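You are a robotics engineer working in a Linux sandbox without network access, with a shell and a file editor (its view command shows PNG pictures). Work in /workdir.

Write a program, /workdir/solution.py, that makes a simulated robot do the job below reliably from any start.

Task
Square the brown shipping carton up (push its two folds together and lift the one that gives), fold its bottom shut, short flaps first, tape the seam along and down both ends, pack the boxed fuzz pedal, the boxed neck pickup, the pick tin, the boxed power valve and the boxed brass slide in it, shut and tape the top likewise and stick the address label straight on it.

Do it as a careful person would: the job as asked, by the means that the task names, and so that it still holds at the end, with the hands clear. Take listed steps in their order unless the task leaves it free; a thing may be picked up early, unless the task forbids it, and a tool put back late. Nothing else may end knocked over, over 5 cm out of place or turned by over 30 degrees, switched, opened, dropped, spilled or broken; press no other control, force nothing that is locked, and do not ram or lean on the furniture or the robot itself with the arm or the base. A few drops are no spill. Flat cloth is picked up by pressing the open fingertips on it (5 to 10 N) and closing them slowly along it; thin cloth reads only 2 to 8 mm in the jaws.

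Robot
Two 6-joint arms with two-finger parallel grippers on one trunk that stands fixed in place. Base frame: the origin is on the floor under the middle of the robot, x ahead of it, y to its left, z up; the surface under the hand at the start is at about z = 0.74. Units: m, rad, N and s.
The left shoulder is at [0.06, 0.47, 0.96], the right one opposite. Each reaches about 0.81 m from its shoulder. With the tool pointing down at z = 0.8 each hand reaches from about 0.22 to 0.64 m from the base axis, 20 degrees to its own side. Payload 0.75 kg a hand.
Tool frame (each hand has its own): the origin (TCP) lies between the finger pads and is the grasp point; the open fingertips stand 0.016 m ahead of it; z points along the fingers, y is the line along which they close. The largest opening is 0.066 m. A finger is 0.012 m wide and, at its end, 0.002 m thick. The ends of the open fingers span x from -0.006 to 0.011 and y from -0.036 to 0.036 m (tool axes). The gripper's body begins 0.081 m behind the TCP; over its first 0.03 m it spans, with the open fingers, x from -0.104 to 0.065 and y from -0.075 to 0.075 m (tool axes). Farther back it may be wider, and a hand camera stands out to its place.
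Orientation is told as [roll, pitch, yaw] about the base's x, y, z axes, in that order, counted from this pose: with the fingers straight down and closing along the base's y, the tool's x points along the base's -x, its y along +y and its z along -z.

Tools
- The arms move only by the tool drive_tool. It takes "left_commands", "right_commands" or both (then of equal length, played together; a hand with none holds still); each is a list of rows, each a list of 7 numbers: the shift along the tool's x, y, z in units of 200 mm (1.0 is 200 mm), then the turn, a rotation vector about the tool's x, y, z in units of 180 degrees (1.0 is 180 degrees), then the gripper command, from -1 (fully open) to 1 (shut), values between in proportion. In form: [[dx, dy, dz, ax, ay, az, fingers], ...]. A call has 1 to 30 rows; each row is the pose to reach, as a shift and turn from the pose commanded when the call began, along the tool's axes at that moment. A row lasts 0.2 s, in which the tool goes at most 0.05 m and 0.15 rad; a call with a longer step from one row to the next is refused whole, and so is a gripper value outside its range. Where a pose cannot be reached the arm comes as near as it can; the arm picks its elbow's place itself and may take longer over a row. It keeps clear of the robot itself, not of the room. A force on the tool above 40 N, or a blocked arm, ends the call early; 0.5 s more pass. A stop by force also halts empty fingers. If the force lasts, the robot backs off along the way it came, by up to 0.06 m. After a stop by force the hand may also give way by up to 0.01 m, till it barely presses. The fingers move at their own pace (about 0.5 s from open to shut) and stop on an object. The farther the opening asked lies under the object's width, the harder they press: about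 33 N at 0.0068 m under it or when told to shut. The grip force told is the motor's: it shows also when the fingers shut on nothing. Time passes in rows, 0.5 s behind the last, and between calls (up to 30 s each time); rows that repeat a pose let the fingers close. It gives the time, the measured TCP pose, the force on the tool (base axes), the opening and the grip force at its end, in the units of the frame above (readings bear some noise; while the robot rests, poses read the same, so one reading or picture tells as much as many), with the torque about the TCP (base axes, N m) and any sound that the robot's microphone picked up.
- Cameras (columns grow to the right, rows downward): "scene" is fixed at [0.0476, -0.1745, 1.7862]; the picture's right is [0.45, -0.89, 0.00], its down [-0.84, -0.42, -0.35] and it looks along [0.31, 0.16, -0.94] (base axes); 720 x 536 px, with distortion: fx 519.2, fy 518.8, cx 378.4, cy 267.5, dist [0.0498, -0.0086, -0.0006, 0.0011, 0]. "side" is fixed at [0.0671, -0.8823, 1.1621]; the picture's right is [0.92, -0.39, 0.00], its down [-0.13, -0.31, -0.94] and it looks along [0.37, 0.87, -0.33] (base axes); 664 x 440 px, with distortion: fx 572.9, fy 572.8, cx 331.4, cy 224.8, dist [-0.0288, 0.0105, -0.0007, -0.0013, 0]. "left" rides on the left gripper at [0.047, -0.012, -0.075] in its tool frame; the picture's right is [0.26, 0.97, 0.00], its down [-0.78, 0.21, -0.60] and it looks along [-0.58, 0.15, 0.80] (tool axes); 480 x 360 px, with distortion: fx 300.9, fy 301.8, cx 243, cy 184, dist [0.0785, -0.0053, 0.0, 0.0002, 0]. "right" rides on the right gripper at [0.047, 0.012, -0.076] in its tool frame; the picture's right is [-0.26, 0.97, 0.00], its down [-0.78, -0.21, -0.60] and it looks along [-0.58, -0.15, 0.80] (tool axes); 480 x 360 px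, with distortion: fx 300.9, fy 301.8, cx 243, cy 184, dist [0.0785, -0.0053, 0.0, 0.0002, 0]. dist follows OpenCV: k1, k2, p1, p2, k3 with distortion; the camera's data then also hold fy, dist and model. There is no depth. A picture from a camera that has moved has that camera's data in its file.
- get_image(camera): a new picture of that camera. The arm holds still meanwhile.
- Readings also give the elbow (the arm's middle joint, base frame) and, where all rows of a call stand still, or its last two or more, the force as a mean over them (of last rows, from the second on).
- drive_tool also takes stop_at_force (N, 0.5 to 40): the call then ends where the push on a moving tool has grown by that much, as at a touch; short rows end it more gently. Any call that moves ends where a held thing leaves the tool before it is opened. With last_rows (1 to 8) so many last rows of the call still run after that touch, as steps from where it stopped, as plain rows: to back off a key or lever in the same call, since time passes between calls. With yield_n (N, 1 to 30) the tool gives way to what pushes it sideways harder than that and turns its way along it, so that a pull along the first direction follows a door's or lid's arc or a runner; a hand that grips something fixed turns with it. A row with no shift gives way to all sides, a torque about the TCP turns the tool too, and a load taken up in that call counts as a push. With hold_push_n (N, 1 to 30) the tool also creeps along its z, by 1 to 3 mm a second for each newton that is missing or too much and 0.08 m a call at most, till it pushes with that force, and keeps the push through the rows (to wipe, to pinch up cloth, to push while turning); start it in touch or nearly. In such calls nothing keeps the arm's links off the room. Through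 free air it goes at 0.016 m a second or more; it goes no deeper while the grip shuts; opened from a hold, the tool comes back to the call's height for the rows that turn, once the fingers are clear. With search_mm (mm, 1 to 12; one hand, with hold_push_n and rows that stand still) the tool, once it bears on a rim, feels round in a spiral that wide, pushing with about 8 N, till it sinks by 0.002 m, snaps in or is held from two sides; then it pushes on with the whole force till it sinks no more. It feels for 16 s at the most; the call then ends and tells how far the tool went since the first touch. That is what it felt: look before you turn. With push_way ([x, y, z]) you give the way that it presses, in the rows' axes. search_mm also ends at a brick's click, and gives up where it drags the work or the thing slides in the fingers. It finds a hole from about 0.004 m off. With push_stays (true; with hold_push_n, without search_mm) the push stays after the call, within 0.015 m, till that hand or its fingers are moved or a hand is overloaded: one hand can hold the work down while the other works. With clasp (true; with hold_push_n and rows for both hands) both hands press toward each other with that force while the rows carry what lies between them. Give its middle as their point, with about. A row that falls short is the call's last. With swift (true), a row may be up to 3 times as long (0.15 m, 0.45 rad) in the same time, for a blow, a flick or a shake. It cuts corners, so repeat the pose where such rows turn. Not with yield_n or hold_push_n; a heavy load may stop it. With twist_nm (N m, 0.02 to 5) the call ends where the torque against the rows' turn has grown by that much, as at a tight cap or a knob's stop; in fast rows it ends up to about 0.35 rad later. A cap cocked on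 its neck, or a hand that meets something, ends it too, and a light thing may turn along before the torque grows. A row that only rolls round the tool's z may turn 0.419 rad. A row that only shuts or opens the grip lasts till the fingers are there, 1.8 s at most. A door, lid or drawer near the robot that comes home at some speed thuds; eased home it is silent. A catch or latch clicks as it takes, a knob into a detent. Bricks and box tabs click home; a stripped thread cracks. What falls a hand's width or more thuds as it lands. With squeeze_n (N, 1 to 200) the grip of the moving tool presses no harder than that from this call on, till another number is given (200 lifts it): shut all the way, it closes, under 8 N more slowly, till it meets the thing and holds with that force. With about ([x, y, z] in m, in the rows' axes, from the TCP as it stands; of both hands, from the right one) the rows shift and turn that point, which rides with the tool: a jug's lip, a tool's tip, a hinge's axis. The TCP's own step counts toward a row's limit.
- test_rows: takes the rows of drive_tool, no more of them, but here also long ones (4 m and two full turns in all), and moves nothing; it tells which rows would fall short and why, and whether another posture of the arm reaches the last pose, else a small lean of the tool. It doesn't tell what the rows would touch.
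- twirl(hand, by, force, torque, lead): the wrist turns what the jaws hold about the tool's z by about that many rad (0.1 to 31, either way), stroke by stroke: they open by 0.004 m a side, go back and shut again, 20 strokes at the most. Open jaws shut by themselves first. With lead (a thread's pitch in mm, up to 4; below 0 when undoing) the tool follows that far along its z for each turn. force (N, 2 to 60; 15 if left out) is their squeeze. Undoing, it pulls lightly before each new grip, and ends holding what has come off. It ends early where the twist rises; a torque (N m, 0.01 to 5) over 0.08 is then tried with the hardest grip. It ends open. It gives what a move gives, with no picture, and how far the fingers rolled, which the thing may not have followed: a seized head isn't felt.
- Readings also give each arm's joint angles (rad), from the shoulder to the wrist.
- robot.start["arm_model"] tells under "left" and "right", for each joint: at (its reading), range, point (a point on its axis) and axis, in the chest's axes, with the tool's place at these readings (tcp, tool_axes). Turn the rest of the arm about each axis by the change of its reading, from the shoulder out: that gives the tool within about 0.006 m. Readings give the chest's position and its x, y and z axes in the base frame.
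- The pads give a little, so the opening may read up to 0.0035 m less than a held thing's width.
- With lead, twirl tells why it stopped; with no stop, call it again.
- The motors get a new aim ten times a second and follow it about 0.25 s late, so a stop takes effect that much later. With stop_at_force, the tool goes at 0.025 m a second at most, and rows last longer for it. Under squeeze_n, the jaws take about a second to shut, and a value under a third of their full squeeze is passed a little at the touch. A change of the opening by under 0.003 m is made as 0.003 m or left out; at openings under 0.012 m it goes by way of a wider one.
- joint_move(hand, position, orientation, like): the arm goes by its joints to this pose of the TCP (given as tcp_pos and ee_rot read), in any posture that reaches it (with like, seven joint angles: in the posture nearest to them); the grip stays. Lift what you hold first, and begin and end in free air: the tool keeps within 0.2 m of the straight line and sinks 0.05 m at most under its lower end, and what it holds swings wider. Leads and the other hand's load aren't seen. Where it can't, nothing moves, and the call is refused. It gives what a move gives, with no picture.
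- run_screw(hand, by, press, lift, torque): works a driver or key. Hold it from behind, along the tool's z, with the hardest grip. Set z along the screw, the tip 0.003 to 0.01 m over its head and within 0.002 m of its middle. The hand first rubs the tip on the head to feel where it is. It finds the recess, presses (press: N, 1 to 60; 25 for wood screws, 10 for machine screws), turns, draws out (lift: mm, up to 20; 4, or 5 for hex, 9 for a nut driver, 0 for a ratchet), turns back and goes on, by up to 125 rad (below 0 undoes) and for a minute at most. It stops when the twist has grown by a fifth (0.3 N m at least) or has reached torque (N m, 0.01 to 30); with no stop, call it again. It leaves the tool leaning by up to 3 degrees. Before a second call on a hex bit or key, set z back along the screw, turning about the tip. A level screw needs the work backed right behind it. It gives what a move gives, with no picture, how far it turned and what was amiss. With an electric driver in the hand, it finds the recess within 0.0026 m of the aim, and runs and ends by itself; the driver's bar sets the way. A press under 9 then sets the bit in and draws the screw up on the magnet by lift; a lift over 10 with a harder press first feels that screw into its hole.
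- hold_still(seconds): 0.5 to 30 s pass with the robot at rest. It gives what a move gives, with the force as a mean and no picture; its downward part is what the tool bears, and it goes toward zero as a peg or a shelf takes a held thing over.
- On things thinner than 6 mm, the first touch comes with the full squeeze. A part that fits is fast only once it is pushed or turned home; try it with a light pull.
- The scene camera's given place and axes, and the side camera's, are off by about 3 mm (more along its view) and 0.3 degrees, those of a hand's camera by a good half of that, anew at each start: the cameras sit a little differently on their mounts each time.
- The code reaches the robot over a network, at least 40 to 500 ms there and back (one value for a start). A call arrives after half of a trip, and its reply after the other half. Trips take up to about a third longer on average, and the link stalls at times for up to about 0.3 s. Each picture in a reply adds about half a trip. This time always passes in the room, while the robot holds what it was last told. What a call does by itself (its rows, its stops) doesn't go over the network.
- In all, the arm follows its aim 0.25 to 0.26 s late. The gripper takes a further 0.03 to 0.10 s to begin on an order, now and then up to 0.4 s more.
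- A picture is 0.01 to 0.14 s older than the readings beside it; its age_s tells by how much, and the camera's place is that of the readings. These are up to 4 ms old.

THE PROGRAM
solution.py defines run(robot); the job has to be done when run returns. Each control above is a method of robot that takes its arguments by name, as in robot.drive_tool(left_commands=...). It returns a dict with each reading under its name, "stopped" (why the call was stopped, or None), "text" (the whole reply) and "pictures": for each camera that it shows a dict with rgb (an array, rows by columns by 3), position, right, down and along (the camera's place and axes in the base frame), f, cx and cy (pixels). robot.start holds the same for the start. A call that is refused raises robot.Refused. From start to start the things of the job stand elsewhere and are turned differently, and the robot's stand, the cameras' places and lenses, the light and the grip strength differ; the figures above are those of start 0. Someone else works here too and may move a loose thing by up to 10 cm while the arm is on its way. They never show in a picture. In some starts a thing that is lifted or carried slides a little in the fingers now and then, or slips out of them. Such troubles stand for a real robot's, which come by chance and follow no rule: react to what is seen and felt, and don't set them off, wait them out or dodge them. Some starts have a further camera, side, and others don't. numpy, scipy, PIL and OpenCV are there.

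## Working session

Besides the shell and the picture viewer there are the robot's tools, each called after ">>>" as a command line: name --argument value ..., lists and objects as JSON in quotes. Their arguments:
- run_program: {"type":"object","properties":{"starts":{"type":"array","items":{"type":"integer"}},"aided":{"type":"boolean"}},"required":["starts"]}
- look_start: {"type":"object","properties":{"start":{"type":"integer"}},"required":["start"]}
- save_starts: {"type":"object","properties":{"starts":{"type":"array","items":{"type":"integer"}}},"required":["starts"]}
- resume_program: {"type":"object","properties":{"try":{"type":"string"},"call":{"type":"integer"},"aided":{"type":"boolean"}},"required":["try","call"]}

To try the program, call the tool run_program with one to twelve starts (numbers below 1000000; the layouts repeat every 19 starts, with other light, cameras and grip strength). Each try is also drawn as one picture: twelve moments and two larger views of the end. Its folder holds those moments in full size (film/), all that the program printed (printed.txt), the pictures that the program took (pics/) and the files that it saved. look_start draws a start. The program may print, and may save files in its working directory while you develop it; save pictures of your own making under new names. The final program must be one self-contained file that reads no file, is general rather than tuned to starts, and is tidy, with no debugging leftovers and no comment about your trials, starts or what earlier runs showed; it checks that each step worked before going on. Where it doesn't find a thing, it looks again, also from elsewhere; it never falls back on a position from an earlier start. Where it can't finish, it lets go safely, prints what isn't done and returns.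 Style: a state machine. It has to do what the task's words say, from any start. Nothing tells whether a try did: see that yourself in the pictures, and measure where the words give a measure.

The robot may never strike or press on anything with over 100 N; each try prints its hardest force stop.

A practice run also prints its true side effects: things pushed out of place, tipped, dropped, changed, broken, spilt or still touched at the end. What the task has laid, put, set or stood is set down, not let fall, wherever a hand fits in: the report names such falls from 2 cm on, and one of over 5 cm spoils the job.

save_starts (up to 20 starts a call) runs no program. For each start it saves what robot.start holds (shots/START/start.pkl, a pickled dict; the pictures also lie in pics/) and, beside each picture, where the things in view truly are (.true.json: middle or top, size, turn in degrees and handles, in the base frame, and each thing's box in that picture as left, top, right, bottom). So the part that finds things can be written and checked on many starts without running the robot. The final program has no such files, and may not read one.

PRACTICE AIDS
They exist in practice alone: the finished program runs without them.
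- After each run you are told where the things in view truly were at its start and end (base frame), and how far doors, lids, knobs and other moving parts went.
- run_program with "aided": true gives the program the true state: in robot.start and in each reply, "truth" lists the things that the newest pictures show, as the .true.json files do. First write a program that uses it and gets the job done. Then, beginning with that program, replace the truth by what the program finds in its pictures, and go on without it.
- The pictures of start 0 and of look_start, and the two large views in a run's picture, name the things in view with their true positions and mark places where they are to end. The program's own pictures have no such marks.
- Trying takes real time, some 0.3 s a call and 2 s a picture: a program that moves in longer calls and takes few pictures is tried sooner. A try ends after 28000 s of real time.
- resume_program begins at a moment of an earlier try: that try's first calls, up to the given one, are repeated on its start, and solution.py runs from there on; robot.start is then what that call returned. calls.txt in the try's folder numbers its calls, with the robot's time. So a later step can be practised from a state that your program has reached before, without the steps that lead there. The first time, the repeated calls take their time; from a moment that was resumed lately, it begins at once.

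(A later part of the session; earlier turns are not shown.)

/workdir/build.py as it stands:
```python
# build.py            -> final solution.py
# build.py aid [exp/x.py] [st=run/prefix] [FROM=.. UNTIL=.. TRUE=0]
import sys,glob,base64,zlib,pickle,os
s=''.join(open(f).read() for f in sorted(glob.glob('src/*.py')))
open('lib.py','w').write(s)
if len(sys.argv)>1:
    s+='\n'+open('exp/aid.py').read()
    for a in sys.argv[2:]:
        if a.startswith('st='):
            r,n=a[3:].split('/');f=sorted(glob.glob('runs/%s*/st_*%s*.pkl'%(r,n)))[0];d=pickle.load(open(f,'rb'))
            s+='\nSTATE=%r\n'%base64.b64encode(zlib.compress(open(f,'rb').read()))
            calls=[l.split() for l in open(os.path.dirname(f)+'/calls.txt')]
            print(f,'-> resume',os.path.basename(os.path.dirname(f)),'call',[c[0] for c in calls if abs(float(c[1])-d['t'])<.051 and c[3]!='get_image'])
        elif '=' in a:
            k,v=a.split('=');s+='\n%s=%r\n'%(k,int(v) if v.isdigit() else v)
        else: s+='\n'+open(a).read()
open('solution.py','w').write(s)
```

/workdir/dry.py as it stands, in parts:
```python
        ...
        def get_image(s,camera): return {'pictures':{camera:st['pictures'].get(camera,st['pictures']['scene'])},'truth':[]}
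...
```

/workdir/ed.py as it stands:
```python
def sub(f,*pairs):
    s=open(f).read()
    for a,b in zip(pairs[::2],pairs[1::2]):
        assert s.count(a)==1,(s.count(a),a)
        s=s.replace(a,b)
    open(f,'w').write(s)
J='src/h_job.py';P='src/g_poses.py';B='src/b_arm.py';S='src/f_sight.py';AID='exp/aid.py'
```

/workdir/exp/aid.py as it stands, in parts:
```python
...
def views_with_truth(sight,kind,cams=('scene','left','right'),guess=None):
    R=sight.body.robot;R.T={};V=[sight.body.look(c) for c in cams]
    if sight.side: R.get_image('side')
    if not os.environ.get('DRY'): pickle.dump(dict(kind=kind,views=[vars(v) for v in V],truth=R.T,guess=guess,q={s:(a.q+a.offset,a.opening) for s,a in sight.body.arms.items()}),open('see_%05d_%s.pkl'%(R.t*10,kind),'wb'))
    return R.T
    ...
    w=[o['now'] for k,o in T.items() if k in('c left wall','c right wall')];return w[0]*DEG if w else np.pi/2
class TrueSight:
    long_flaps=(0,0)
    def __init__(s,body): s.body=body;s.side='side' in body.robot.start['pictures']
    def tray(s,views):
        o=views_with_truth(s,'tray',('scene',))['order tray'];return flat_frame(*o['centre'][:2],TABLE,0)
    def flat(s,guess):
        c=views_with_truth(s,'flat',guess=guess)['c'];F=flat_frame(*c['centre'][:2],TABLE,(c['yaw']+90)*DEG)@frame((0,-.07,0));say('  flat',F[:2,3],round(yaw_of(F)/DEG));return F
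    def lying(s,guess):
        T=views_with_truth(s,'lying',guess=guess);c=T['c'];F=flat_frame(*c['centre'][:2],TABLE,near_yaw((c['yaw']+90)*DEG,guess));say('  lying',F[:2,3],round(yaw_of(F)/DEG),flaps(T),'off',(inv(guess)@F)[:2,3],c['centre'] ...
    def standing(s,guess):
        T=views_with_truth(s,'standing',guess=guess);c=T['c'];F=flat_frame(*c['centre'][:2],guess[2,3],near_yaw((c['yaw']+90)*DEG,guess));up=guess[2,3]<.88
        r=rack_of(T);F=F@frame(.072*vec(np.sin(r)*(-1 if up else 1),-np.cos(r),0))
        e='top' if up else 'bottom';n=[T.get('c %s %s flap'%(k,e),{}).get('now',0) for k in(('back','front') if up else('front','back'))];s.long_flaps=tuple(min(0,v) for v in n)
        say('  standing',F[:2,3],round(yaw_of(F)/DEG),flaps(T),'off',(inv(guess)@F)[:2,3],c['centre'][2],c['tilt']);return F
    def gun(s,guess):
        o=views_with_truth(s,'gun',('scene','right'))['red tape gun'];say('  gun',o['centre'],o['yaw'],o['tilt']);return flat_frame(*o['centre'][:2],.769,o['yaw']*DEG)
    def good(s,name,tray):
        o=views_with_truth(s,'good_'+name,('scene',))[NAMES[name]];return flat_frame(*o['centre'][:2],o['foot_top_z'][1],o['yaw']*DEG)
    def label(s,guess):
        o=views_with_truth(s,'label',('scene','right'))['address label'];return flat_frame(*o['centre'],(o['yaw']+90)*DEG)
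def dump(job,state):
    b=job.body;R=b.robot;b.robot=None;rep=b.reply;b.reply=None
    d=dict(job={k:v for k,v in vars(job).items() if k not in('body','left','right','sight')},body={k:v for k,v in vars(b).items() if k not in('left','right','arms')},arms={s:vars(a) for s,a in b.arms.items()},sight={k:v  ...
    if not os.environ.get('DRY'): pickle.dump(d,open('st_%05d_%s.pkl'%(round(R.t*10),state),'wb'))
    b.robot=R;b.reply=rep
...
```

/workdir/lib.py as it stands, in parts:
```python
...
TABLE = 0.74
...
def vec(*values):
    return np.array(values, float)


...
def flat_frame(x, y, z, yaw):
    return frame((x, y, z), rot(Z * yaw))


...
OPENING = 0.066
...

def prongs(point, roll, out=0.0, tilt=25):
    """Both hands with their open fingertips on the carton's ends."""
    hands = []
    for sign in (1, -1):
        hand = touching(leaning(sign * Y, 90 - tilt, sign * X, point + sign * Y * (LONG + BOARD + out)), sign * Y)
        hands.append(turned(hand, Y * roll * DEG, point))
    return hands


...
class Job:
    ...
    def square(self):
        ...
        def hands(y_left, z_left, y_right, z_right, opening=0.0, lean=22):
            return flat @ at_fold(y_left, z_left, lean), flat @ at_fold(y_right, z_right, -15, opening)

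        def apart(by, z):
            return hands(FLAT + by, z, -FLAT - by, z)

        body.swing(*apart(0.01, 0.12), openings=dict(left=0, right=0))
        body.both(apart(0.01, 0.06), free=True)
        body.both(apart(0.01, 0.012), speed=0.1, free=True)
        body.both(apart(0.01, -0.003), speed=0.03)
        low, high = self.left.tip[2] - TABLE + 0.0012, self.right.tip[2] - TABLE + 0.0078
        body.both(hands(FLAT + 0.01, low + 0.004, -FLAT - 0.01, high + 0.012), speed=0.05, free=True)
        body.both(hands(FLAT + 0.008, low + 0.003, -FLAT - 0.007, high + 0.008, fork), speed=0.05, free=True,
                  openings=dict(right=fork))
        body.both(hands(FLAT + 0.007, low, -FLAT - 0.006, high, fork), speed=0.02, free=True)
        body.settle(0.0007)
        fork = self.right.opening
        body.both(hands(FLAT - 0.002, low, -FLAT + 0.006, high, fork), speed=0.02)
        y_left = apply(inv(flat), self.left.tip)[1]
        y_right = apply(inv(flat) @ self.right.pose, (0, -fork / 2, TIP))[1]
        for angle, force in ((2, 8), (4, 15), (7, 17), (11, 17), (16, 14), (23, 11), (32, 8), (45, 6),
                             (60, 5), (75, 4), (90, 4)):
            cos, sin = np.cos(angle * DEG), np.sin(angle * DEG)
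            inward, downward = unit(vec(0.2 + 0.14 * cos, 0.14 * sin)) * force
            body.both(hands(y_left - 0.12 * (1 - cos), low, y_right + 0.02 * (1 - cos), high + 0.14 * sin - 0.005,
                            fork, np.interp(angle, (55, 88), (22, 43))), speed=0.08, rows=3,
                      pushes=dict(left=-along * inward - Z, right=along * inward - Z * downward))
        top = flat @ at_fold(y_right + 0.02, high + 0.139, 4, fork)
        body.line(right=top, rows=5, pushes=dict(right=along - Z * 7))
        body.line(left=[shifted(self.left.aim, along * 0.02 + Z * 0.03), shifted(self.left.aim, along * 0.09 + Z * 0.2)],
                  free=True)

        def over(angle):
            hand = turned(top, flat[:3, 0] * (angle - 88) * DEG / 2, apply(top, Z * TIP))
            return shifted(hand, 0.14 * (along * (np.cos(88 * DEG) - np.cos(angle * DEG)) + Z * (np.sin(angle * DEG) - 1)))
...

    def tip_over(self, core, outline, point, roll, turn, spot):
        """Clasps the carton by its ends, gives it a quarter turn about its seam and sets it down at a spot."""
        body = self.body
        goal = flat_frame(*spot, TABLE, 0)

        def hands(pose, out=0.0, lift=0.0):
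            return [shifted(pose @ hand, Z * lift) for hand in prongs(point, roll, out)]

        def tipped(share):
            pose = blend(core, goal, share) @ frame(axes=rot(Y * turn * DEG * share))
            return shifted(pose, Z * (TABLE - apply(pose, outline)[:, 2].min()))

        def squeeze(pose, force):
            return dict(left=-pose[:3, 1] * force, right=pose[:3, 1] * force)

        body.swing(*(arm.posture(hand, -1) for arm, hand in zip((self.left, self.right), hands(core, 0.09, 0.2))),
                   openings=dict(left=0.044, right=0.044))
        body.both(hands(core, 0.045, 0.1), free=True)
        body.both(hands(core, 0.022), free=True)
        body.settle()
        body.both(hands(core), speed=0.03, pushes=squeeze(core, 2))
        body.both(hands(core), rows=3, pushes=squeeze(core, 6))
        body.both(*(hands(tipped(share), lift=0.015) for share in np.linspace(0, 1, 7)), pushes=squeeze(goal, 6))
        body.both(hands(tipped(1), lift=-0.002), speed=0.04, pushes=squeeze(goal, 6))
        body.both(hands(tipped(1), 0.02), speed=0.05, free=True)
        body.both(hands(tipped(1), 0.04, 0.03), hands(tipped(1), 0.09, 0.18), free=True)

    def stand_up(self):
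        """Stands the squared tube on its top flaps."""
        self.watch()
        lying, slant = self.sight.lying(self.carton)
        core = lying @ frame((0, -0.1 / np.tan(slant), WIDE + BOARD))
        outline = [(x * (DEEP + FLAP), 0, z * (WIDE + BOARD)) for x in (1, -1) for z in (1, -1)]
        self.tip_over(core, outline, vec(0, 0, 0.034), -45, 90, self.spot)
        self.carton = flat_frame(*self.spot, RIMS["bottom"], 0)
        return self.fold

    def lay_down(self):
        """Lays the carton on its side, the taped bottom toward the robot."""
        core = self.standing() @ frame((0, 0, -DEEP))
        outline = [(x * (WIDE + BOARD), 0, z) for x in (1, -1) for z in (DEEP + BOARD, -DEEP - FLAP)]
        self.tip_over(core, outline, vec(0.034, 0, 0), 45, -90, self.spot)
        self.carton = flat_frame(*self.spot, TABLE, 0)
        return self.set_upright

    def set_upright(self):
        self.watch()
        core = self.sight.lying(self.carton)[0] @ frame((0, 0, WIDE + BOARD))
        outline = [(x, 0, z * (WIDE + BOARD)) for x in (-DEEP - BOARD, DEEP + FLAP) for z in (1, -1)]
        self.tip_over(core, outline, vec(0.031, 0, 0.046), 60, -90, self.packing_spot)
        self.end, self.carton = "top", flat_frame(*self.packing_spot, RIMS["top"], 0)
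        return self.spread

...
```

>>> run_program --starts '[11,6,8]' --aided true

```text
start 11: the program crashed; ended at 204 s after 155 calls; force stops 0; side effects: none; picture: runs/062_start11/film.png
truly, at the start (base frame, m): brown shipping carton middle [0.384, 0.023, 0.742], turned -85.0 degrees; boxed fuzz pedal middle [0.515, 0.307, 0.768], turned -88.0 degrees; brown shipping carton inside top [0.339, 0.019, 0.813], turned -85.0 degrees; boxed neck pickup middle [0.432, 0.312, 0.759], turned -93.0 degrees; pick tin middle [0.35, 0.322, 0.754], turned -85.0 degrees; boxed power valve middle [0.495, 0.209, 0.762], turned 1.0 degrees; boxed brass slide middle [0.365, 0.22, 0.759], turned -4.0 degrees; address label middle [0.362, -0.45, 0.815], turned -90.0 degrees; brown shipping carton back bottom flap middle [0.309, -0.124, 0.751], turned to 0.0 degrees (shut 90.0, open 0.0); order tray middle [0.43, 0.272, 0.746], turned -90.0 degrees; brown shipping carton right bottom flap middle [0.316, -0.153, 0.744], turned to -0.0 degrees (shut 90.0, open 0.0); brown shipping carton front bottom flap middle [0.298, 0.016, 0.742], turned to 0.0 degrees (shut 90.0, open 0.0); brown shipping carton back wall middle [0.395, -0.117, 0.751], turned to 178.0 degrees (shut 90.0, open 0.0); brown shipping carton left bottom flap middle [0.299, 0.046, 0.748], turned to 0.0 degrees (shut 90.0, open 0.0); brown shipping carton left wall middle [0.381, 0.053, 0.748], turned to 2.0 degrees (shut 90.0, open 0.0); brown shipping carton left top flap middle [0.463, 0.06, 0.748], turned to 0.0 degrees (shut 90.0, open 0.0)
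truly, at the end (base frame, m): brown shipping carton middle [0.34, 0.016, 0.742], turned -86.0 degrees; boxed fuzz pedal middle [0.515, 0.307, 0.768], turned -88.0 degrees; brown shipping carton inside top [0.295, 0.013, 0.813], turned -86.0 degrees; boxed neck pickup middle [0.432, 0.312, 0.759], turned -93.0 degrees; pick tin middle [0.35, 0.322, 0.754], turned -85.0 degrees; boxed power valve middle [0.495, 0.209, 0.762], turned 1.0 degrees; boxed brass slide middle [0.365, 0.22, 0.759], turned -4.0 degrees; address label middle [0.362, -0.45, 0.815], turned -90.0 degrees; brown shipping carton left top flap middle [0.417, 0.08, 0.799], turned to 0.0 degrees (shut 90.0, open 0.0); brown shipping carton left wall middle [0.335, 0.073, 0.799], turned to 50.9 degrees (shut 90.0, open 0.0); brown shipping carton back top flap middle [0.432, -0.065, 0.853], turned to 2.7 degrees (shut 90.0, open 0.0); brown shipping carton back wall middle [0.346, -0.072, 0.854], turned to 129.1 degrees (shut 90.0, open 0.0); brown shipping carton left bottom flap middle [0.253, 0.067, 0.799], turned to 0.0 degrees (shut 90.0, open 0.0); brown shipping carton front top flap middle [0.426, 0.023, 0.742], turned to 1.2 degrees (shut 90.0, open 0.0); brown shipping carton back bottom flap middle [0.26, -0.078, 0.854], turned to 0.1 degrees (shut 90.0, open 0.0); brown shipping carton front bottom flap middle [0.253, 0.01, 0.742], turned to 0.1 degrees (shut 90.0, open 0.0)
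truly, parts that move: brown shipping carton back bottom flap turns from 90 (shut) to 0 (open) degrees: 0 at the start, 0 to 0.1 on the way, 0.1 at the end; brown shipping carton right bottom flap turns from 90 (shut) to 0 (open) degrees: -0 at the start, -0 to -0 on the way, -0 at the end; brown shipping carton front bottom flap turns from 90 (shut) to 0 (open) degrees: 0 at the start, 0 to 0.1 on the way, 0.1 at the end; brown shipping carton back wall turns from 90 (shut) to 0 (open) degrees: 178 at the start, 45 to 178 on the way, 129.1 at the end; brown shipping carton left bottom flap turns from 90 (shut) to 0 (open) degrees: 0 at the start, 0 to 0 on the way, 0 at the end; brown shipping carton left wall turns from 90 (shut) to 0 (open) degrees: 2 at the start, 2 to 99.9 on the way, 50.9 at the end; brown shipping carton left top flap turns from 90 (shut) to 0 (open) degrees: 0 at the start, 0 to 0 on the way, 0 at the end; brown shipping carton right wall turns from 90 (shut) to 0 (open) degrees: 2 at the start, 2 to 135 on the way, 50.9 at the end
== survey 0.0
  gun [0.457, -0.294, 0.769] 3.0 0
== centre 25.2
  flat [ 0.39  -0.047] 5
== centre 45.5
  flat [ 0.353 -0.037] 0
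== square 48.7
== stand_up 86.2
  lying [ 0.355 -0.04 ] -1 backW=103 rightW=77 off [0.002 0.049] 0.742 0
== fold 111.0
  standing [ 0.399 -0.025] 4 backW=129 rightT=-1 rightW=51 off [ 0.019 -0.025] 0.742 0
== turn_to_tape 173.7
  standing [ 0.399 -0.025] 4 backW=129 rightT=-1 rightW=51 off [0. 0.] 0.742 0
== tape 191.2
  standing [ 0.399 -0.025] 4 backW=129 rightT=-1 rightW=51 off [-0.015 -0.028] 0.742 0
Traceback (most recent call last):
  File "solution.py", line 1122, in run
    try: state=state()
               ~~~~~^^
  File "solution.py", line 940, in tape
    self.take_gun()
    ~~~~~~~~~~~~~^^
  File "solution.py", line 908, in take_gun
    self.gun = self.sight.gun(self.gun)
               ~~~~~~~~~~~~~~^^^^^^^^^^
  File "solution.py", line 1095, in gun
    o=views_with_truth(s,'gun',('scene','right'))['red tape gun'];say('  gun',o['centre'],o['yaw'],o['tilt']);return flat_frame(*o['centre'][:2],.769,o['yaw']*DEG)
      ~~~~~~~~~~~~~~~~~~~~~~~~~~~~~~~~~~~~~~~~~~~^^^^^^^^^^^^^^^^
KeyError: 'red tape gun'

start 6: the program ran to its end; ended at 101 s after 90 calls; force stops 1, the hardest at 44 N; side effects: mo carton right is still touched; mo carton back is still touched; mo carton left is still touched; picture: runs/062_start6/film.png
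truly, at the start (base frame, m): brown shipping carton middle [0.343, 0.119, 0.742], turned -116.0 degrees; boxed fuzz pedal middle [0.415, 0.407, 0.768], turned -88.0 degrees; brown shipping carton inside top [0.303, 0.139, 0.813], turned -116.0 degrees; boxed neck pickup middle [0.332, 0.412, 0.759], turned -93.0 degrees; pick tin middle [0.25, 0.422, 0.754], turned -85.0 degrees; boxed power valve middle [0.395, 0.309, 0.762], turned 1.0 degrees; boxed brass slide middle [0.265, 0.32, 0.759], turned -4.0 degrees; address label middle [0.262, -0.35, 0.815], turned -90.0 degrees; brown shipping carton back wall middle [0.282, -0.006, 0.751], turned to 178.0 degrees (shut 90.0, open 0.0); brown shipping carton back bottom flap middle [0.204, 0.031, 0.751], turned to 0.0 degrees (shut 90.0, open 0.0); brown shipping carton back top flap middle [0.359, -0.044, 0.751], turned to 0.0 degrees (shut 90.0, open 0.0); brown shipping carton left wall middle [0.356, 0.146, 0.748], turned to 2.0 degrees (shut 90.0, open 0.0); brown shipping carton front bottom flap middle [0.265, 0.157, 0.742], turned to 0.0 degrees (shut 90.0, open 0.0); brown shipping carton left bottom flap middle [0.282, 0.182, 0.748], turned to 0.0 degrees (shut 90.0, open 0.0); brown shipping carton front top flap middle [0.42, 0.081, 0.742], turned to 0.0 degrees (shut 90.0, open 0.0); brown shipping carton left top flap middle [0.43, 0.11, 0.748], turned to 0.0 degrees (shut 90.0, open 0.0)
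truly, at the end (base frame, m): brown shipping carton middle [0.327, 0.13, 0.757], turned -92.0 degrees; boxed fuzz pedal middle [0.415, 0.407, 0.768], turned -88.0 degrees; brown shipping carton inside top [0.283, 0.142, 0.828], turned -92.0 degrees; boxed neck pickup middle [0.332, 0.413, 0.759], turned -93.0 degrees; pick tin middle [0.25, 0.423, 0.754], turned -85.0 degrees; boxed power valve middle [0.394, 0.309, 0.762], turned 1.0 degrees; boxed brass slide middle [0.265, 0.321, 0.759], turned -4.0 degrees; address label middle [0.262, -0.35, 0.815], turned -90.0 degrees; brown shipping carton right wall middle [0.323, -0.032, 0.803], turned to 17.7 degrees (shut 90.0, open 0.0); brown shipping carton left wall middle [0.328, 0.167, 0.777], turned to 17.7 degrees (shut 90.0, open 0.0); brown shipping carton left bottom flap middle [0.246, 0.169, 0.777], turned to 0.0 degrees (shut 90.0, open 0.0); brown shipping carton back wall middle [0.324, 0.005, 0.823], turned to 162.3 degrees (shut 90.0, open 0.0); brown shipping carton right bottom flap middle [0.241, -0.03, 0.804], turned to 0.0 degrees (shut 90.0, open 0.0); brown shipping carton back bottom flap middle [0.238, 0.008, 0.824], turned to 0.0 degrees (shut 90.0, open 0.0); brown shipping carton right top flap middle [0.405, -0.035, 0.803], turned to 0.0 degrees (shut 90.0, open 0.0); brown shipping carton front bottom flap middle [0.241, 0.132, 0.758], turned to 0.0 degrees (shut 90.0, open 0.0)
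truly, parts that move: brown shipping carton back wall turns from 90 (shut) to 0 (open) degrees: 178 at the start, 156.3 to 178 on the way, 162.3 at the end; brown shipping carton back bottom flap turns from 90 (shut) to 0 (open) degrees: 0 at the start, 0 to 0 on the way, 0 at the end; brown shipping carton back top flap turns from 90 (shut) to 0 (open) degrees: 0 at the start, 0 to 0 on the way, 0 at the end; brown shipping carton left wall turns from 90 (shut) to 0 (open) degrees: 2 at the start, 2 to 23.7 on the way, 17.7 at the end; brown shipping carton front bottom flap turns from 90 (shut) to 0 (open) degrees: 0 at the start, 0 to 0 on the way, 0 at the end; brown shipping carton left bottom flap turns from 90 (shut) to 0 (open) degrees: 0 at the start, 0 to 0 on the way, 0 at the end; brown shipping carton front top flap turns from 90 (shut) to 0 (open) degrees: 0 at the start, 0 to 0 on the way, 0 at the end; brown shipping carton left top flap turns from 90 (shut) to 0 (open) degrees: 0 at the start, 0 to 0 on the way, 0 at the end
== survey 0.0
  gun [0.351, -0.215, 0.769] -1.0 0
== centre 27.2
  flat [0.312 0.056] -26
== centre 48.0
  flat [0.323 0.073] -2
== centre 60.1
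  flat [0.324 0.072] -2
== centre 72.2
  flat [0.325 0.071] -1
== square 75.4
TROUBLE stopped in row 3 (left hand): the force on the tool passed its limit at 44 N (the readings are from after the stop); the commanded pose is now the measured one [('square', 755), ('both', 367)]
  @ 90  backW=162 leftW=18 rightW=18 | [0.327, 0.13, 0.757] -92.0 9
agreed {'left': 2223, 'right': 1884, 'scene': 687} [ 0.914 -0.027 -0.09  -1.776 -1.36  -2.627] [-0.647 -0.199 -0.002  0.951  0.059  2.909]

start 8: the program crashed; ended at 31 s after 31 calls; force stops 0; side effects: none; picture: runs/062_start8/film.png
truly, at the start (base frame, m): brown shipping carton middle [0.403, 0.162, 0.742], turned -70.0 degrees; boxed fuzz pedal middle [0.515, 0.457, 0.768], turned -88.0 degrees; brown shipping carton inside top [0.361, 0.147, 0.813], turned -70.0 degrees; boxed neck pickup middle [0.432, 0.462, 0.759], turned -93.0 degrees; pick tin middle [0.35, 0.472, 0.754], turned -85.0 degrees; boxed power valve middle [0.495, 0.359, 0.762], turned 1.0 degrees; boxed brass slide middle [0.365, 0.37, 0.759], turned -4.0 degrees; address label middle [0.362, -0.3, 0.815], turned -90.0 degrees; brown shipping carton back bottom flap middle [0.368, 0.001, 0.751], turned to 0.0 degrees (shut 90.0, open 0.0); brown shipping carton back wall middle [0.45, 0.03, 0.751], turned to 178.0 degrees (shut 90.0, open 0.0); brown shipping carton front bottom flap middle [0.322, 0.133, 0.742], turned to 0.0 degrees (shut 90.0, open 0.0); red tape gun middle [0.43, -0.147, 0.769], turned 6.0 degrees; brown shipping carton left bottom flap middle [0.315, 0.163, 0.748], turned to 0.0 degrees (shut 90.0, open 0.0); brown shipping carton back top flap middle [0.531, 0.059, 0.751], turned to 0.0 degrees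 (shut 90.0, open 0.0); brown shipping carton left wall middle [0.393, 0.19, 0.748], turned to 2.0 degrees (shut 90.0, open 0.0); order tray middle [0.43, 0.422, 0.746], turned -90.0 degrees
truly, at the end (base frame, m): brown shipping carton middle [0.403, 0.162, 0.742], turned -70.0 degrees; boxed fuzz pedal middle [0.515, 0.457, 0.768], turned -88.0 degrees; brown shipping carton inside top [0.361, 0.147, 0.813], turned -70.0 degrees; boxed neck pickup middle [0.432, 0.462, 0.759], turned -93.0 degrees; pick tin middle [0.35, 0.472, 0.754], turned -85.0 degrees; boxed power valve middle [0.495, 0.359, 0.762], turned 1.0 degrees; boxed brass slide middle [0.365, 0.37, 0.759], turned -4.0 degrees; address label middle [0.362, -0.3, 0.815], turned -90.0 degrees; brown shipping carton left bottom flap middle [0.315, 0.163, 0.748], turned to 0.0 degrees (shut 90.0, open 0.0); brown shipping carton front bottom flap middle [0.322, 0.133, 0.742], turned to 0.0 degrees (shut 90.0, open 0.0); label feeder middle [0.4, -0.3, 0.777], turned -90.0 degrees; brown shipping carton left wall middle [0.393, 0.19, 0.748], turned to 2.0 degrees (shut 90.0, open 0.0); red tape gun middle [0.43, -0.147, 0.769], turned 6.0 degrees; brown shipping carton left top flap middle [0.471, 0.218, 0.748], turned to 0.0 degrees (shut 90.0, open 0.0); brown shipping carton front top flap middle [0.484, 0.191, 0.742], turned to 0.0 degrees (shut 90.0, open 0.0); brown shipping carton right bottom flap middle [0.382, -0.026, 0.744], turned to -0.0 degrees (shut 90.0, open 0.0)
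truly, parts that move: brown shipping carton back bottom flap turns from 90 (shut) to 0 (open) degrees: 0 at the start, 0 to 0 on the way, 0 at the end; brown shipping carton back wall turns from 90 (shut) to 0 (open) degrees: 178 at the start, 178 to 178 on the way, 178 at the end; brown shipping carton front bottom flap turns from 90 (shut) to 0 (open) degrees: 0 at the start, 0 to 0 on the way, 0 at the end; brown shipping carton left bottom flap turns from 90 (shut) to 0 (open) degrees: 0 at the start, 0 to 0 on the way, 0 at the end; brown shipping carton back top flap turns from 90 (shut) to 0 (open) degrees: 0 at the start, 0 to 0 on the way, 0 at the end; brown shipping carton left wall turns from 90 (shut) to 0 (open) degrees: 2 at the start, 2 to 2 on the way, 2 at the end; brown shipping carton left top flap turns from 90 (shut) to 0 (open) degrees: 0 at the start, 0 to 0 on the way, 0 at the end; brown shipping carton front top flap turns from 90 (shut) to 0 (open) degrees: 0 at the start, 0 to 0 on the way, 0 at the end
== survey 0.0
Traceback (most recent call last):
  File "solution.py", line 1122, in run
    try: state=state()
               ~~~~~^^
  File "solution.py", line 696, in survey
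    self.tray, self.gun = self.sight.tray(views), self.sight.gun(None)
                          ~~~~~~~~~~~~~~~^^^^^^^
  File "solution.py", line 1084, in tray
    o=views_with_truth(s,'tray',('scene',))['order tray'];return flat_frame(*o['centre'][:2],TABLE,0)
      ~~~~~~~~~~~~~~~~~~~~~~~~~~~~~~~~~~~~~^^^^^^^^^^^^^^
KeyError: 'order tray'
```

```bash
cd /workdir && ls -l --time-style=full-iso runs/062_*/calls.txt | cut -c30-; ls runs/062_start11 | head -30 | tr '\n' ' '; grep -A22 "== square" runs/062_start6/log.txt | cut -c1-170; grep -A45 "== square" runs/062_start11/log.txt | cut -c1-150
```

```text
 1970-01-01 00:00:00.000000000 +0000 runs/062_start11/calls.txt
 1970-01-01 00:00:00.000000000 +0000 runs/062_start6/calls.txt
 1970-01-01 00:00:00.000000000 +0000 runs/062_start8/calls.txt
calls.txt film film.png log.txt pics printed.txt see_00252_gun.pkl see_00252_tray.pkl see_00365_flat.pkl see_00487_flat.pkl see_00897_lying.pkl see_01200_standing.pkl see_01791_standing.pkl see_01970_standing.pkl see_02039_gun.pkl solution.py st_00000_survey.pkl st_00252_centre.pkl st_00455_centre.pkl st_00487_square.pkl st_00862_stand_up.pkl st_01110_fold.pkl st_01737_turn_to_tape.pkl st_01912_tape.pkl == square 75.4
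 70   79.3 square:737 | [0.312 0.259 0.878] F[ 1. -0.  2.] g0.0000 | [ 0.303 -0.115  0.873] F[ 1. -0.  2.] g0.0000  
 71   80.5 square:738 | [0.312 0.26  0.818] F[1. 0. 1.] g0.0000 | [ 0.303 -0.113  0.815] F[0. 0. 2.] g0.0000  
 72   81.7 square:739 | [0.312 0.259 0.769] F[ 1. -1.  2.] g0.0000 | [ 0.301 -0.113  0.766] F[-0.  1.  2.] g0.0000  
 73   82.9 square:740 | [0.314 0.256 0.757] F[-5.  1. 13.] g0.0000 | [ 0.303 -0.114  0.755] F[-5. -8. 15.] g0.0000  
 74   84.2 square:742 | [0.31  0.258 0.761] F[ 3. -2. -4.] g0.0000 | [ 0.303 -0.114  0.772] F[ 2.  3. -3.] g0.0000  
 75   85.2 square:743 | [0.312 0.257 0.762] F[-3.  2.  2.] g0.0000 | [ 0.303 -0.099  0.775] F[-2. -4.  1.] g0.0260  
 76   86.4 square:745 | [0.312 0.257 0.759] F[-3.  1.  2.] g0.0000 | [ 0.304 -0.097  0.767] F[-2. -3.  2.] g0.0260  
 77   87.2 square:746 | [0.312 0.257 0.758] F[ 1. -2.  1.] g0.0000 | [ 0.301 -0.097  0.765] F[-2. -2.  2.] g0.0260  
 78   88.0 square:746 | [ 0.303 -0.098  0.765] F[ 3.  3. -3.] g0.0260  
 79   88.9 square:746 | [ 0.301 -0.098  0.765] F[ 1.  2. -3.] g0.0260  
 80   90.4 square:748 | [0.311 0.25  0.757] F[-3.  4.  2.] g0.0000 | [ 0.305 -0.087  0.766] F[-3. -4.  2.] g0.0262  
 81   91.6 square:755 | [0.311 0.25  0.757] F[ 3.  5. -2.] g0.0000 | [ 0.304 -0.086  0.766] F[ 3. -3. -3.] g0.0271  
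 82   92.9 square:755 | [0.31  0.248 0.758] F[-0. 11. -2.] g0.0000 | [ 0.303 -0.087  0.771] F[  1. -10.  -4.] g0.0276  
 83   94.1 square:755 | [0.31  0.247 0.758] F[-2. 16. -1.] g0.0000 | [ 0.303 -0.087  0.777] F[  1. -13.  -4.] g0.0281  
 84   95.4 square:755 | [0.311 0.247 0.758] F[-4. 16. -0.] g0.0000 | [ 0.304 -0.086  0.787] F[ -0. -15.  -3.] g0.0283  
 85   96.6 square:755 | [0.31  0.246 0.758] F[-4. 13.  1.] g0.0000 | [ 0.304 -0.086  0.799] F[  1. -12.  -2.] g0.0278  
 86   97.8 square:755 | [0.31  0.241 0.757] F[-4. 12.  0.] g0.0000 | [ 0.303 -0.086  0.815] F[ 0. -8. -3.] g0.0274  
 87   99.0 square:755 | [0.311 0.239 0.757] F[-8. 16.  8.] g0.0000 | [ 0.302 -0.084  0.834] F[ 0. -6. -2.] g0.0269  
 88  100.4 square:755 | [0.312 0.237 0.757] F[1. 1. 5.] g0.0000 | [ 0.306 -0.084  0.855] F[ 1. -2.  3.] g0.0265  stopped in row 3 (left hand): the force on the tool passe
TROUBLE stopped in row 3 (left hand): the force on the tool passed its limit at 44 N (the readings are from after the stop); the commanded pose is now the measured one [(
  @ 90  backW=162 leftW=18 rightW=18 | [0.327, 0.13, 0.757] -92.0 9
agreed {'left': 2223, 'right': 1884, 'scene': 687} [ 0.914 -0.027 -0.09  -1.776 -1.36  -2.627] [-0.647 -0.199 -0.002  0.951  0.059  2.909]
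== square 48.7
 50   52.3 square:737 | [0.35  0.152 0.875] F[0. 0. 2.] g0.0000 | [ 0.354 -0.223  0.879] F[1. 0. 2.] g0.0000  
 51   53.3 square:738 | [0.35  0.151 0.815] F[ 1. -0.  2.] g0.0000 | [ 0.354 -0.222  0.821] F[1. 0. 3.] g0.0000  
 52   54.6 square:739 | [0.348 0.149 0.767] F[ 1. -1.  2.] g0.0000 | [ 0.354 -0.221  0.769] F[0. 0. 1.] g0.0000  
 53   55.8 square:740 | [0.347 0.147 0.753] F[-2.  1.  2.] g0.0000 | [ 0.355 -0.222  0.757] F[-2. -4.  8.] g0.0000  
 54   56.9 square:742 | [0.346 0.149 0.758] F[ 3. -2. -4.] g0.0000 | [ 0.354 -0.223  0.775] F[ 3.  2. -3.] g0.0000  
 55   57.9 square:743 | [0.346 0.149 0.759] F[-2.  3.  1.] g0.0000 | [ 0.352 -0.207  0.776] F[-3. -3.  2.] g0.0259  
 56   59.1 square:745 | [0.347 0.146 0.755] F[-2.  2.  3.] g0.0000 | [ 0.354 -0.204  0.768] F[-3. -2.  2.] g0.0259  
 57   59.9 square:746 | [0.346 0.147 0.754] F[-3.  3.  1.] g0.0000 | [ 0.355 -0.204  0.768] F[1. 0. 0.] g0.0259  
 58   60.8 square:746 | [ 0.352 -0.206  0.767] F[ 2.  2. -2.] g0.0259  
 59   61.5 square:746 | [ 0.352 -0.206  0.767] F[ 2.  1. -1.] g0.0259  
 60   62.7 square:748 | [0.346 0.14  0.754] F[-3.  4.  1.] g0.0000 | [ 0.355 -0.197  0.766] F[-4. -4.  2.] g0.0262  
 61   63.9 square:755 | [0.346 0.139 0.753] F[ 3.  3. -0.] g0.0000 | [ 0.355 -0.196  0.768] F[ 5. -2. -3.] g0.0270  
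 62   65.1 square:755 | [0.344 0.139 0.754] F[ 0. 11.  0.] g0.0000 | [ 0.353 -0.196  0.772] F[ 4. -8. -3.] g0.0282  
 63   66.2 square:755 | [0.346 0.137 0.755] F[-2. 17.  0.] g0.0000 | [ 0.353 -0.197  0.778] F[  0. -14.  -4.] g0.0286  
 64   67.4 square:755 | [0.345 0.136 0.755] F[-4. 18.  1.] g0.0000 | [ 0.353 -0.196  0.788] F[ -0. -15.  -3.] g0.0285  
 65   68.6 square:755 | [0.345 0.134 0.755] F[-4. 15.  0.] g0.0000 | [ 0.353 -0.197  0.8  ] F[  1. -12.  -3.] g0.0280  
 66   69.8 square:755 | [0.346 0.13  0.755] F[-4. 14.  2.] g0.0000 | [ 0.352 -0.196  0.816] F[ 0. -9. -2.] g0.0275  
 67   71.0 square:755 | [0.346 0.122 0.755] F[-3. 10.  2.] g0.0000 | [ 0.352 -0.194  0.835] F[-0. -6. -2.] g0.0270  
 68   72.2 square:755 | [0.346 0.106 0.755] F[-4.  9.  4.] g0.0000 | [ 0.352 -0.193  0.859] F[-0. -6. -2.] g0.0267  
 69   73.3 square:755 | [0.346 0.082 0.753] F[-3.  7.  4.] g0.0000 | [ 0.352 -0.189  0.883] F[ 1. -4. -2.] g0.0266  
 70   74.5 square:755 | [0.344 0.054 0.751] F[-2.  5.  2.] g0.0000 | [ 0.353 -0.185  0.897] F[-0. -4. -0.] g0.0264  
 71   75.7 square:755 | [0.349 0.03  0.749] F[-3.  8.  4.] g0.0000 | [ 0.353 -0.179  0.903] F[-2. -4.  1.] g0.0262  
 72   77.3 square:759 | [ 0.353 -0.171  0.904] F[-4. -4. 11.] g0.0254  
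 73   79.5 square:760 | [0.344 0.117 0.947] F[ 1.  0. -3.] g0.0000  
 74   80.7 square:767 | [ 0.354 -0.144  0.902] F[-2. -4.  5.] g0.0261  
 75   82.9 square:768 | [ 0.352 -0.07   0.864] F[-1. -3. 13.] g0.0261  
 76   86.2 square:769 | [ 0.352 -0.172  0.952] F[ 3.  4. -1.] g0.0259  
== stand_up 86.2
 77   89.7 watch:678 | [0.318 0.339 1.065] F[-0. -1. -3.] g0.0000 | [ 0.318 -0.334  1.069] F[1. 1. 1.] g0.0259  
  lying [ 0.355 -0.04 ] -1 backW=103 rightW=77 off [0.002 0.049] 0.742 0
 82   95.5 tip_over:789 | [0.344 0.146 1.044] F[-1.  0.  1.] g0.0442 | [ 0.343 -0.273  1.056] F[2. 0. 0.] g0.0440  
 83   97.0 tip_over:791 | [0.343 0.099 0.952] F[-2.  2.  1.] g0.0442 | [ 0.345 -0.229  0.955] F[ 2. -0.  2.] g0.0440  
 84   98.4 tip_over:792 | [0.339 0.073 0.853] F[-1.  3.  2.] g0.0442 | [ 0.346 -0.204  0.857] F[-3. -2.  2.] g0.0440  
 85   99.2 tip_over:793 | [0.337 0.073 0.851] F[ 0. -2.  2.] g0.0442 | [ 0.347 -0.204  0.856] F[-3. -1.  3.] g0.0440  
 86  100.0 tip_over:793 | [0.337 0.075 0.849] F[ 2. -3. -3.] g0.0442 | [ 0.347 -0.205  0.857] F[1. 2. 1.] g0.0440  
 87  100.8 tip_over:793 | [0.338 0.075 0.85 ] F[ 2. -2. -3.] g0.0442  
 88  102.1 tip_over:794 | [0.336 0.052 0.853] F[-3.  6.  3.] g0.0442 | [ 0.349 -0.185  0.856] F[-3. -4.  2.] g0.0440  
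 89  103.3 tip_over:795 | [0.336 0.051 0.853] F[-3. 10.  5.] g0.0438 | [ 0.351 -0.185  0.856] F[-2. -8.  3.] g0.0443  
 90  106.6 tip_over:796 | [0.4   0.108 0.876] F[-5.  2.  1.] g0.0442 | [ 0.422 -0.112  0.91 ] F[-5. -5. 18.] g0.0413  
 91  107.8 tip_over:797 | [0.401 0.108 0.86 ] F[-3.  1.  2.] g0.0442 | [ 0.423 -0.106  0.908] F[-6. -5. 29.] g0.0402  
 92  109.0 tip_over:798 | [0.407 0.137 0.857] F[ 4. -3. -3.] g0.0442 | [ 0.427 -0.143  0.898] F[-3. -6. 19.] g0.0406  
 93  111.0 tip_over:799 | [0.411 0.212 1.038] F[ 0. -0. -2.] g0.0442 | [ 0.414 -0.207  1.029] F[-0.  0. -3.] g0.0440  
== fold 111.0
 94  117.8 watch:678 | [0.484 0.367 1.085] F[ 5. -1. -0.] g0.0442 | [ 0.485 -0.363  1.079] F[4. 1. 0.] g0.0440  
 95  120.0 watch:678 | [0.319 0.34  1.065] F[ 3. -2.  1.] g0.0442 | [ 0.318 -0.33   1.064] F[4. 2. 2.] g0.0440  
```

```bash
cd /workdir && python3 - <<'E'
from ed import *
sub(P,"out=0.0, tilt=25","out=0.0, tilt=16")
sub(J,"point, roll, turn, spot):","point, opening, roll, turn, spot):","openings=dict(left=0.044, right=0.044)","openings=dict(left=opening, right=opening)",
"vec(0, 0, 0.034), -45","vec(0, 0, 0.034), OPENING, -45","vec(0.034, 0, 0), 45","vec(0.034, 0, 0), OPENING, 45","vec(0.031, 0, 0.046), 60","vec(0.031, 0, 0.046), 0.044, 60",
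"TABLE + 0.0012,","TABLE + 0.0025,",
"hands(y_left - 0.12 * (1 - cos), low, y_right","hands(y_left - 0.12 * (1 - cos), low + np.interp(angle, (7, 32), (0, 0.004)),\n                            y_right",
"left=-along * inward - Z,","left=-along * inward,")
sub(AID,"o=views_with_truth(s,'tray',('scene',))['order tray'];return flat_frame(*o['centre'][:2],TABLE,0)",
"T=s.known=s.body.robot.T;o=T.get('order tray');p=o['centre'][:2] if o else np.array(T['boxed fuzz pedal']['centre'][:2])-(.085,.035)\n        if not os.environ.get('DRY'): pickle.dump(dict(kind='survey',views=[vars(v) for v in views],truth=T),open('see_survey.pkl','wb'))\n        return flat_frame(*p,TABLE,0)",
"o=views_with_truth(s,'gun',('scene','right'))['red tape gun']","o=views_with_truth(s,'gun',('scene','right')).get('red tape gun') or s.known['red tape gun']",
"o=views_with_truth(s,'good_'+name,('scene',))[NAMES[name]]","o=views_with_truth(s,'good_'+name,('scene',)).get(NAMES[name]) or s.known[NAMES[name]]",
"('scene','right'))['address label']","('scene','right')).get('address label') or s.known['address label']",
"    if sight.side: R.get_image('side')\n","    if sight.side and (len(cams)<3 or 'c' not in R.T): R.get_image('side')\n    sight.known.update(R.T)\n")
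E
python3 build.py aid && (python3 dry.py 0 8 & python3 dry.py 13 6 ; wait)
```

```text
start 13 [0.43  0.222] dry ok: 593 s, 254 calls
start 6 [0.33  0.372] dry ok: 590 s, 254 calls
    stand_up r-cam-gun 5@795
    lay_down r-finger-gun 4@798; r-rail-gun 6@798; r-cam-gun 3@798
    set_upright r-rail-gun 2@795; r-cam-gun 4@799
795 body.both(hands(core), speed=0.03, pushes=squeeze(core, 2))
798 body.both(hands(tipped(1), lift=-0.002), speed=0.04, pushes=squeeze(goal, 6))
799 body.both(hands(tipped(1), 0.02), speed=0.05, free=True)
start 0 [0.33  0.322] dry ok: 587 s, 254 calls
    square r-finger-gun 2@740
    stand_up r-cam-gun 5@795
    tape r-gun-platform -0@923
    lay_down r-rail-gun 2@798; r-cam-gun 3@798; r-finger-gun 5@799
    set_upright r-rail-gun 5@795; l-cam-slide 2@798
    tapeT r-gun-platform -0@923
start 8 [0.43  0.422] dry ok: 605 s, 254 calls
    set_upright r-rail-gun 2@795; r-cam-gun 1@798
740 body.both(apart(0.01, -0.003), speed=0.03)
795 body.both(hands(core), speed=0.03, pushes=squeeze(core, 2))
798 body.both(hands(tipped(1), lift=-0.002), speed=0.04, pushes=squeeze(goal, 6))
799 body.both(hands(tipped(1), 0.02), speed=0.05, free=True)
923 body.line(right=[shifted(grip, (0.025, 0, 0.04)), shifted(grip, (0.003, 0, 0.015))], speed
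```

```bash
cd /workdir && python3 - <<'E'
from ed import *
sub(P,"out=0.0, tilt=16","out=0.0, tilt=17")
sub(J,"vec(0.034, 0, 0), OPENING","vec(0.039, 0, 0), OPENING","vec(0, 0, 0.034), OPENING","vec(0, 0, 0.036), OPENING","vec(0.031, 0, 0.046)","vec(0.033, 0, 0.047)")
sub(AID,"class TrueSight:\n","class TrueSight:\n    known={}\n")
sub('build.py',"glob.glob('runs/%s*/st_*%s*.pkl'%(r,n))","glob.glob('runs/%s/st_*%s*.pkl'%(r.replace(':','_start') if ':' in r else r+'*',n))")
E
python3 build.py aid st=062:6/square && python3 dry.py 6 | head -3
```

```text
runs/062_start6/st_00754_square.pkl -> resume 062_start6 call ['65']
start 6 [0.33  0.372] dry ok: 549 s, 237 calls
    square l-finger-tray -2@740; r-finger-gun 4@740
    set_upright r-rail-gun 4@795
```

>>> resume_program --try "062_start6" --call 65 --aided true

```text
start 6: the program ran to its end; ended at 664 s after 374 calls; force stops 0; side effects: mo carton back top is still touched; mo gun is still touched; picture: runs/063_start6/film.png
truly, at the start (base frame, m): brown shipping carton middle [0.343, 0.119, 0.742], turned -116.0 degrees; boxed fuzz pedal middle [0.415, 0.407, 0.768], turned -88.0 degrees; brown shipping carton inside top [0.303, 0.139, 0.813], turned -116.0 degrees; boxed neck pickup middle [0.332, 0.412, 0.759], turned -93.0 degrees; pick tin middle [0.25, 0.422, 0.754], turned -85.0 degrees; boxed power valve middle [0.395, 0.309, 0.762], turned 1.0 degrees; boxed brass slide middle [0.265, 0.32, 0.759], turned -4.0 degrees; address label middle [0.262, -0.35, 0.815], turned -90.0 degrees; brown shipping carton back wall middle [0.282, -0.006, 0.751], turned to 178.0 degrees (shut 90.0, open 0.0); brown shipping carton back bottom flap middle [0.204, 0.031, 0.751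], turned to 0.0 degrees (shut 90.0, open 0.0); brown shipping carton back top flap middle [0.359, -0.044, 0.751], turned to 0.0 degrees (shut 90.0, open 0.0); brown shipping carton left wall middle [0.356, 0.146, 0.748], turned to 2.0 degrees (shut 90.0, open 0.0); brown shipping carton front bottom flap middle [0.265, 0.157, 0.742], turned to 0.0 degrees (shut 90.0, open 0.0); brown shipping carton left bottom flap middle [0.282, 0.182, 0.748], turned to 0.0 degrees (shut 90.0, open 0.0); brown shipping carton front top flap middle [0.42, 0.081, 0.742], turned to 0.0 degrees (shut 90.0, open 0.0); brown shipping carton left top flap middle [0.43, 0.11, 0.748], turned to 0.0 degrees (shut 90.0, open 0.0)
truly, at the end (base frame, m): brown shipping carton middle [0.412, 0.063, 0.792], turned -28.0 degrees; boxed fuzz pedal middle [0.373, 0.034, 0.771], turned -28.0 degrees; pick tin middle [0.37, 0.032, 0.805], turned -28.0 degrees; address label middle [0.262, -0.35, 0.815], turned -90.0 degrees; brown shipping carton left top flap middle [0.323, 0.031, 0.839], turned to 90.0 degrees (shut 90.0, open 0.0); red tape gun middle [0.513, -0.065, 0.973], turned -6.0 degrees; brown shipping carton left wall middle [0.291, 0.046, 0.792], turned to 87.2 degrees (shut 90.0, open 0.0); brown shipping carton back top flap middle [0.367, -0.035, 0.843], turned to 90.3 degrees (shut 90.0, open 0.0); brown shipping carton front top flap middle [0.411, 0.061, 0.879], turned to 3.3 degrees (shut 90.0, open 0.0); brown shipping carton back wall middle [0.35, -0.067, 0.792], turned to 92.8 degrees (shut 90.0, open 0.0); brown shipping carton front bottom flap middle [0.395, 0.032, 0.742], turned to 90.0 degrees (shut 90.0, open 0.0); brown shipping carton right top flap middle [0.439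, -0.034, 0.839], turned to 90.0 degrees (shut 90.0, open 0.0); brown shipping carton right bottom flap middle [0.439, -0.034, 0.745], turned to 89.7 degrees (shut 90.0, open 0.0); brown shipping carton right wall middle [0.471, -0.05, 0.792], turned to 87.2 degrees (shut 90.0, open 0.0); carton leaflet middle [0.666, 0.002, 0.873], turned -89.0 degrees; order tray middle [0.33, 0.373, 0.746], turned -90.0 degrees
truly, parts that move: brown shipping carton back wall turns from 90 (shut) to 0 (open) degrees: 178 at the start, 45 to 178 on the way, 92.8 at the end; brown shipping carton back bottom flap turns from 90 (shut) to 0 (open) degrees: 0 at the start, -0.6 to 90.3 on the way, 90 at the end; brown shipping carton back top flap turns from 90 (shut) to 0 (open) degrees: 0 at the start, -69.6 to 90.3 on the way, 90.3 at the end; brown shipping carton left wall turns from 90 (shut) to 0 (open) degrees: 2 at the start, 2 to 135 on the way, 87.2 at the end; brown shipping carton front bottom flap turns from 90 (shut) to 0 (open) degrees: 0 at the start, 0 to 90.3 on the way, 90 at the end; brown shipping carton left bottom flap turns from 90 (shut) to 0 (open) degrees: 0 at the start, 0 to 113.4 on the way, 89.7 at the end; brown shipping carton front top flap turns from 90 (shut) to 0 (open) degrees: 0 at the start, -76.1 to 5.6 on the way, 3.3 at the end; brown shipping carton left top flap turns from 90 (shut) to 0 (open) degrees: 0 at the start, 0 to 100.9 on the way, 90 at the end
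== square 75.4
== stand_up 114.7
  lying [0.321 0.051] -4 backW=102 leftW=78 off [-0.003  0.032] 0.742 0
== fold 139.8
  standing [0.375 0.003] 1 leftW=89 rightW=89 off [-0.005  0.003] 0.861 90
== turn_to_tape 204.0
  standing [ 0.371 -0.001] -3 frontB=53 leftB=89 leftW=87 rightB=88 rightW=87 off [-0.004 -0.004] 0.861 90
== tape 223.3
  standing [ 0.378 -0.002] 66 backB=44 backW=93 frontB=53 leftB=89 leftW=87 off [-0.002  0.001] 0.861 90
  gun [0.351, -0.215, 0.769] -1.0 0
== turn_back 311.7
  standing [ 0.379 -0.001] 67 backB=90 backW=93 frontB=90 leftB=90 leftW=87 off [ 0.001 -0.001] 0.861 90
== lay_down 332.3
  standing [ 0.377 -0.001] 6 frontB=90 leftB=90 leftW=87 rightB=90 rightW=87 off [-0.003 -0.001] 0.861 90
== set_upright 361.8
  lying [0.375 0.006] 1 leftB=90 leftW=87 rightB=90 rightW=87 off [-0.005  0.006] 0.742 0
== spread 391.3
  standing [0.33  0.061] 0 backT=1 frontT=1 leftW=87 off [-0.005  0.001] 0.792 90
== pack 410.8
  standing [0.328 0.059] -1 backT=-33 frontT=-37 leftW=87 off [-0.002 -0.003] 0.792 90
== pack 436.7
  standing [0.32  0.055] -4 backT=-33 frontT=-36 leftW=87 off [-0.008 -0.004] 0.792 90
== pack 461.9
  standing [0.314 0.052] -7 backT=-33 frontT=-36 leftW=87 off [-0.006 -0.003] 0.792 90
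== pack 489.1
  standing [0.32  0.053] -8 backT=-33 frontT=-36 leftW=87 off [0.006 0.001] 0.792 90
== pack 512.0
  standing [0.318 0.053] -8 backT=-33 frontT=-36 leftW=87 off [-0.002 -0.   ] 0.792 90
== fold 535.4
  standing [0.322 0.052] -8 backT=-33 frontT=-36 leftW=87 off [ 0.004 -0.   ] 0.792 90
== turn_to_tape 598.0
  standing [0.331 0.06 ] -9 backT=53 backW=93 frontT=4 leftT=87 leftW=87 rightT=89 off [0.008 0.009] 0.792 90
== tape 618.3
  standing [ 0.377 -0.001] 62 backT=52 backW=93 frontT=3 leftT=87 rightT=89 off [-0.002  0.002] 0.792 90
  gun [0.355, -0.214, 0.769] 0.0 0
TROUBLE the tape does not take [('tape', 962), ('lay', 955)]
  @ 374  backT=90 backW=93 frontB=90 frontT=3 leftT=90 leftW=87 rightB=90 rightT=90 rightW=87 | [0.412, 0.063, 0.792] -28.0 90
```

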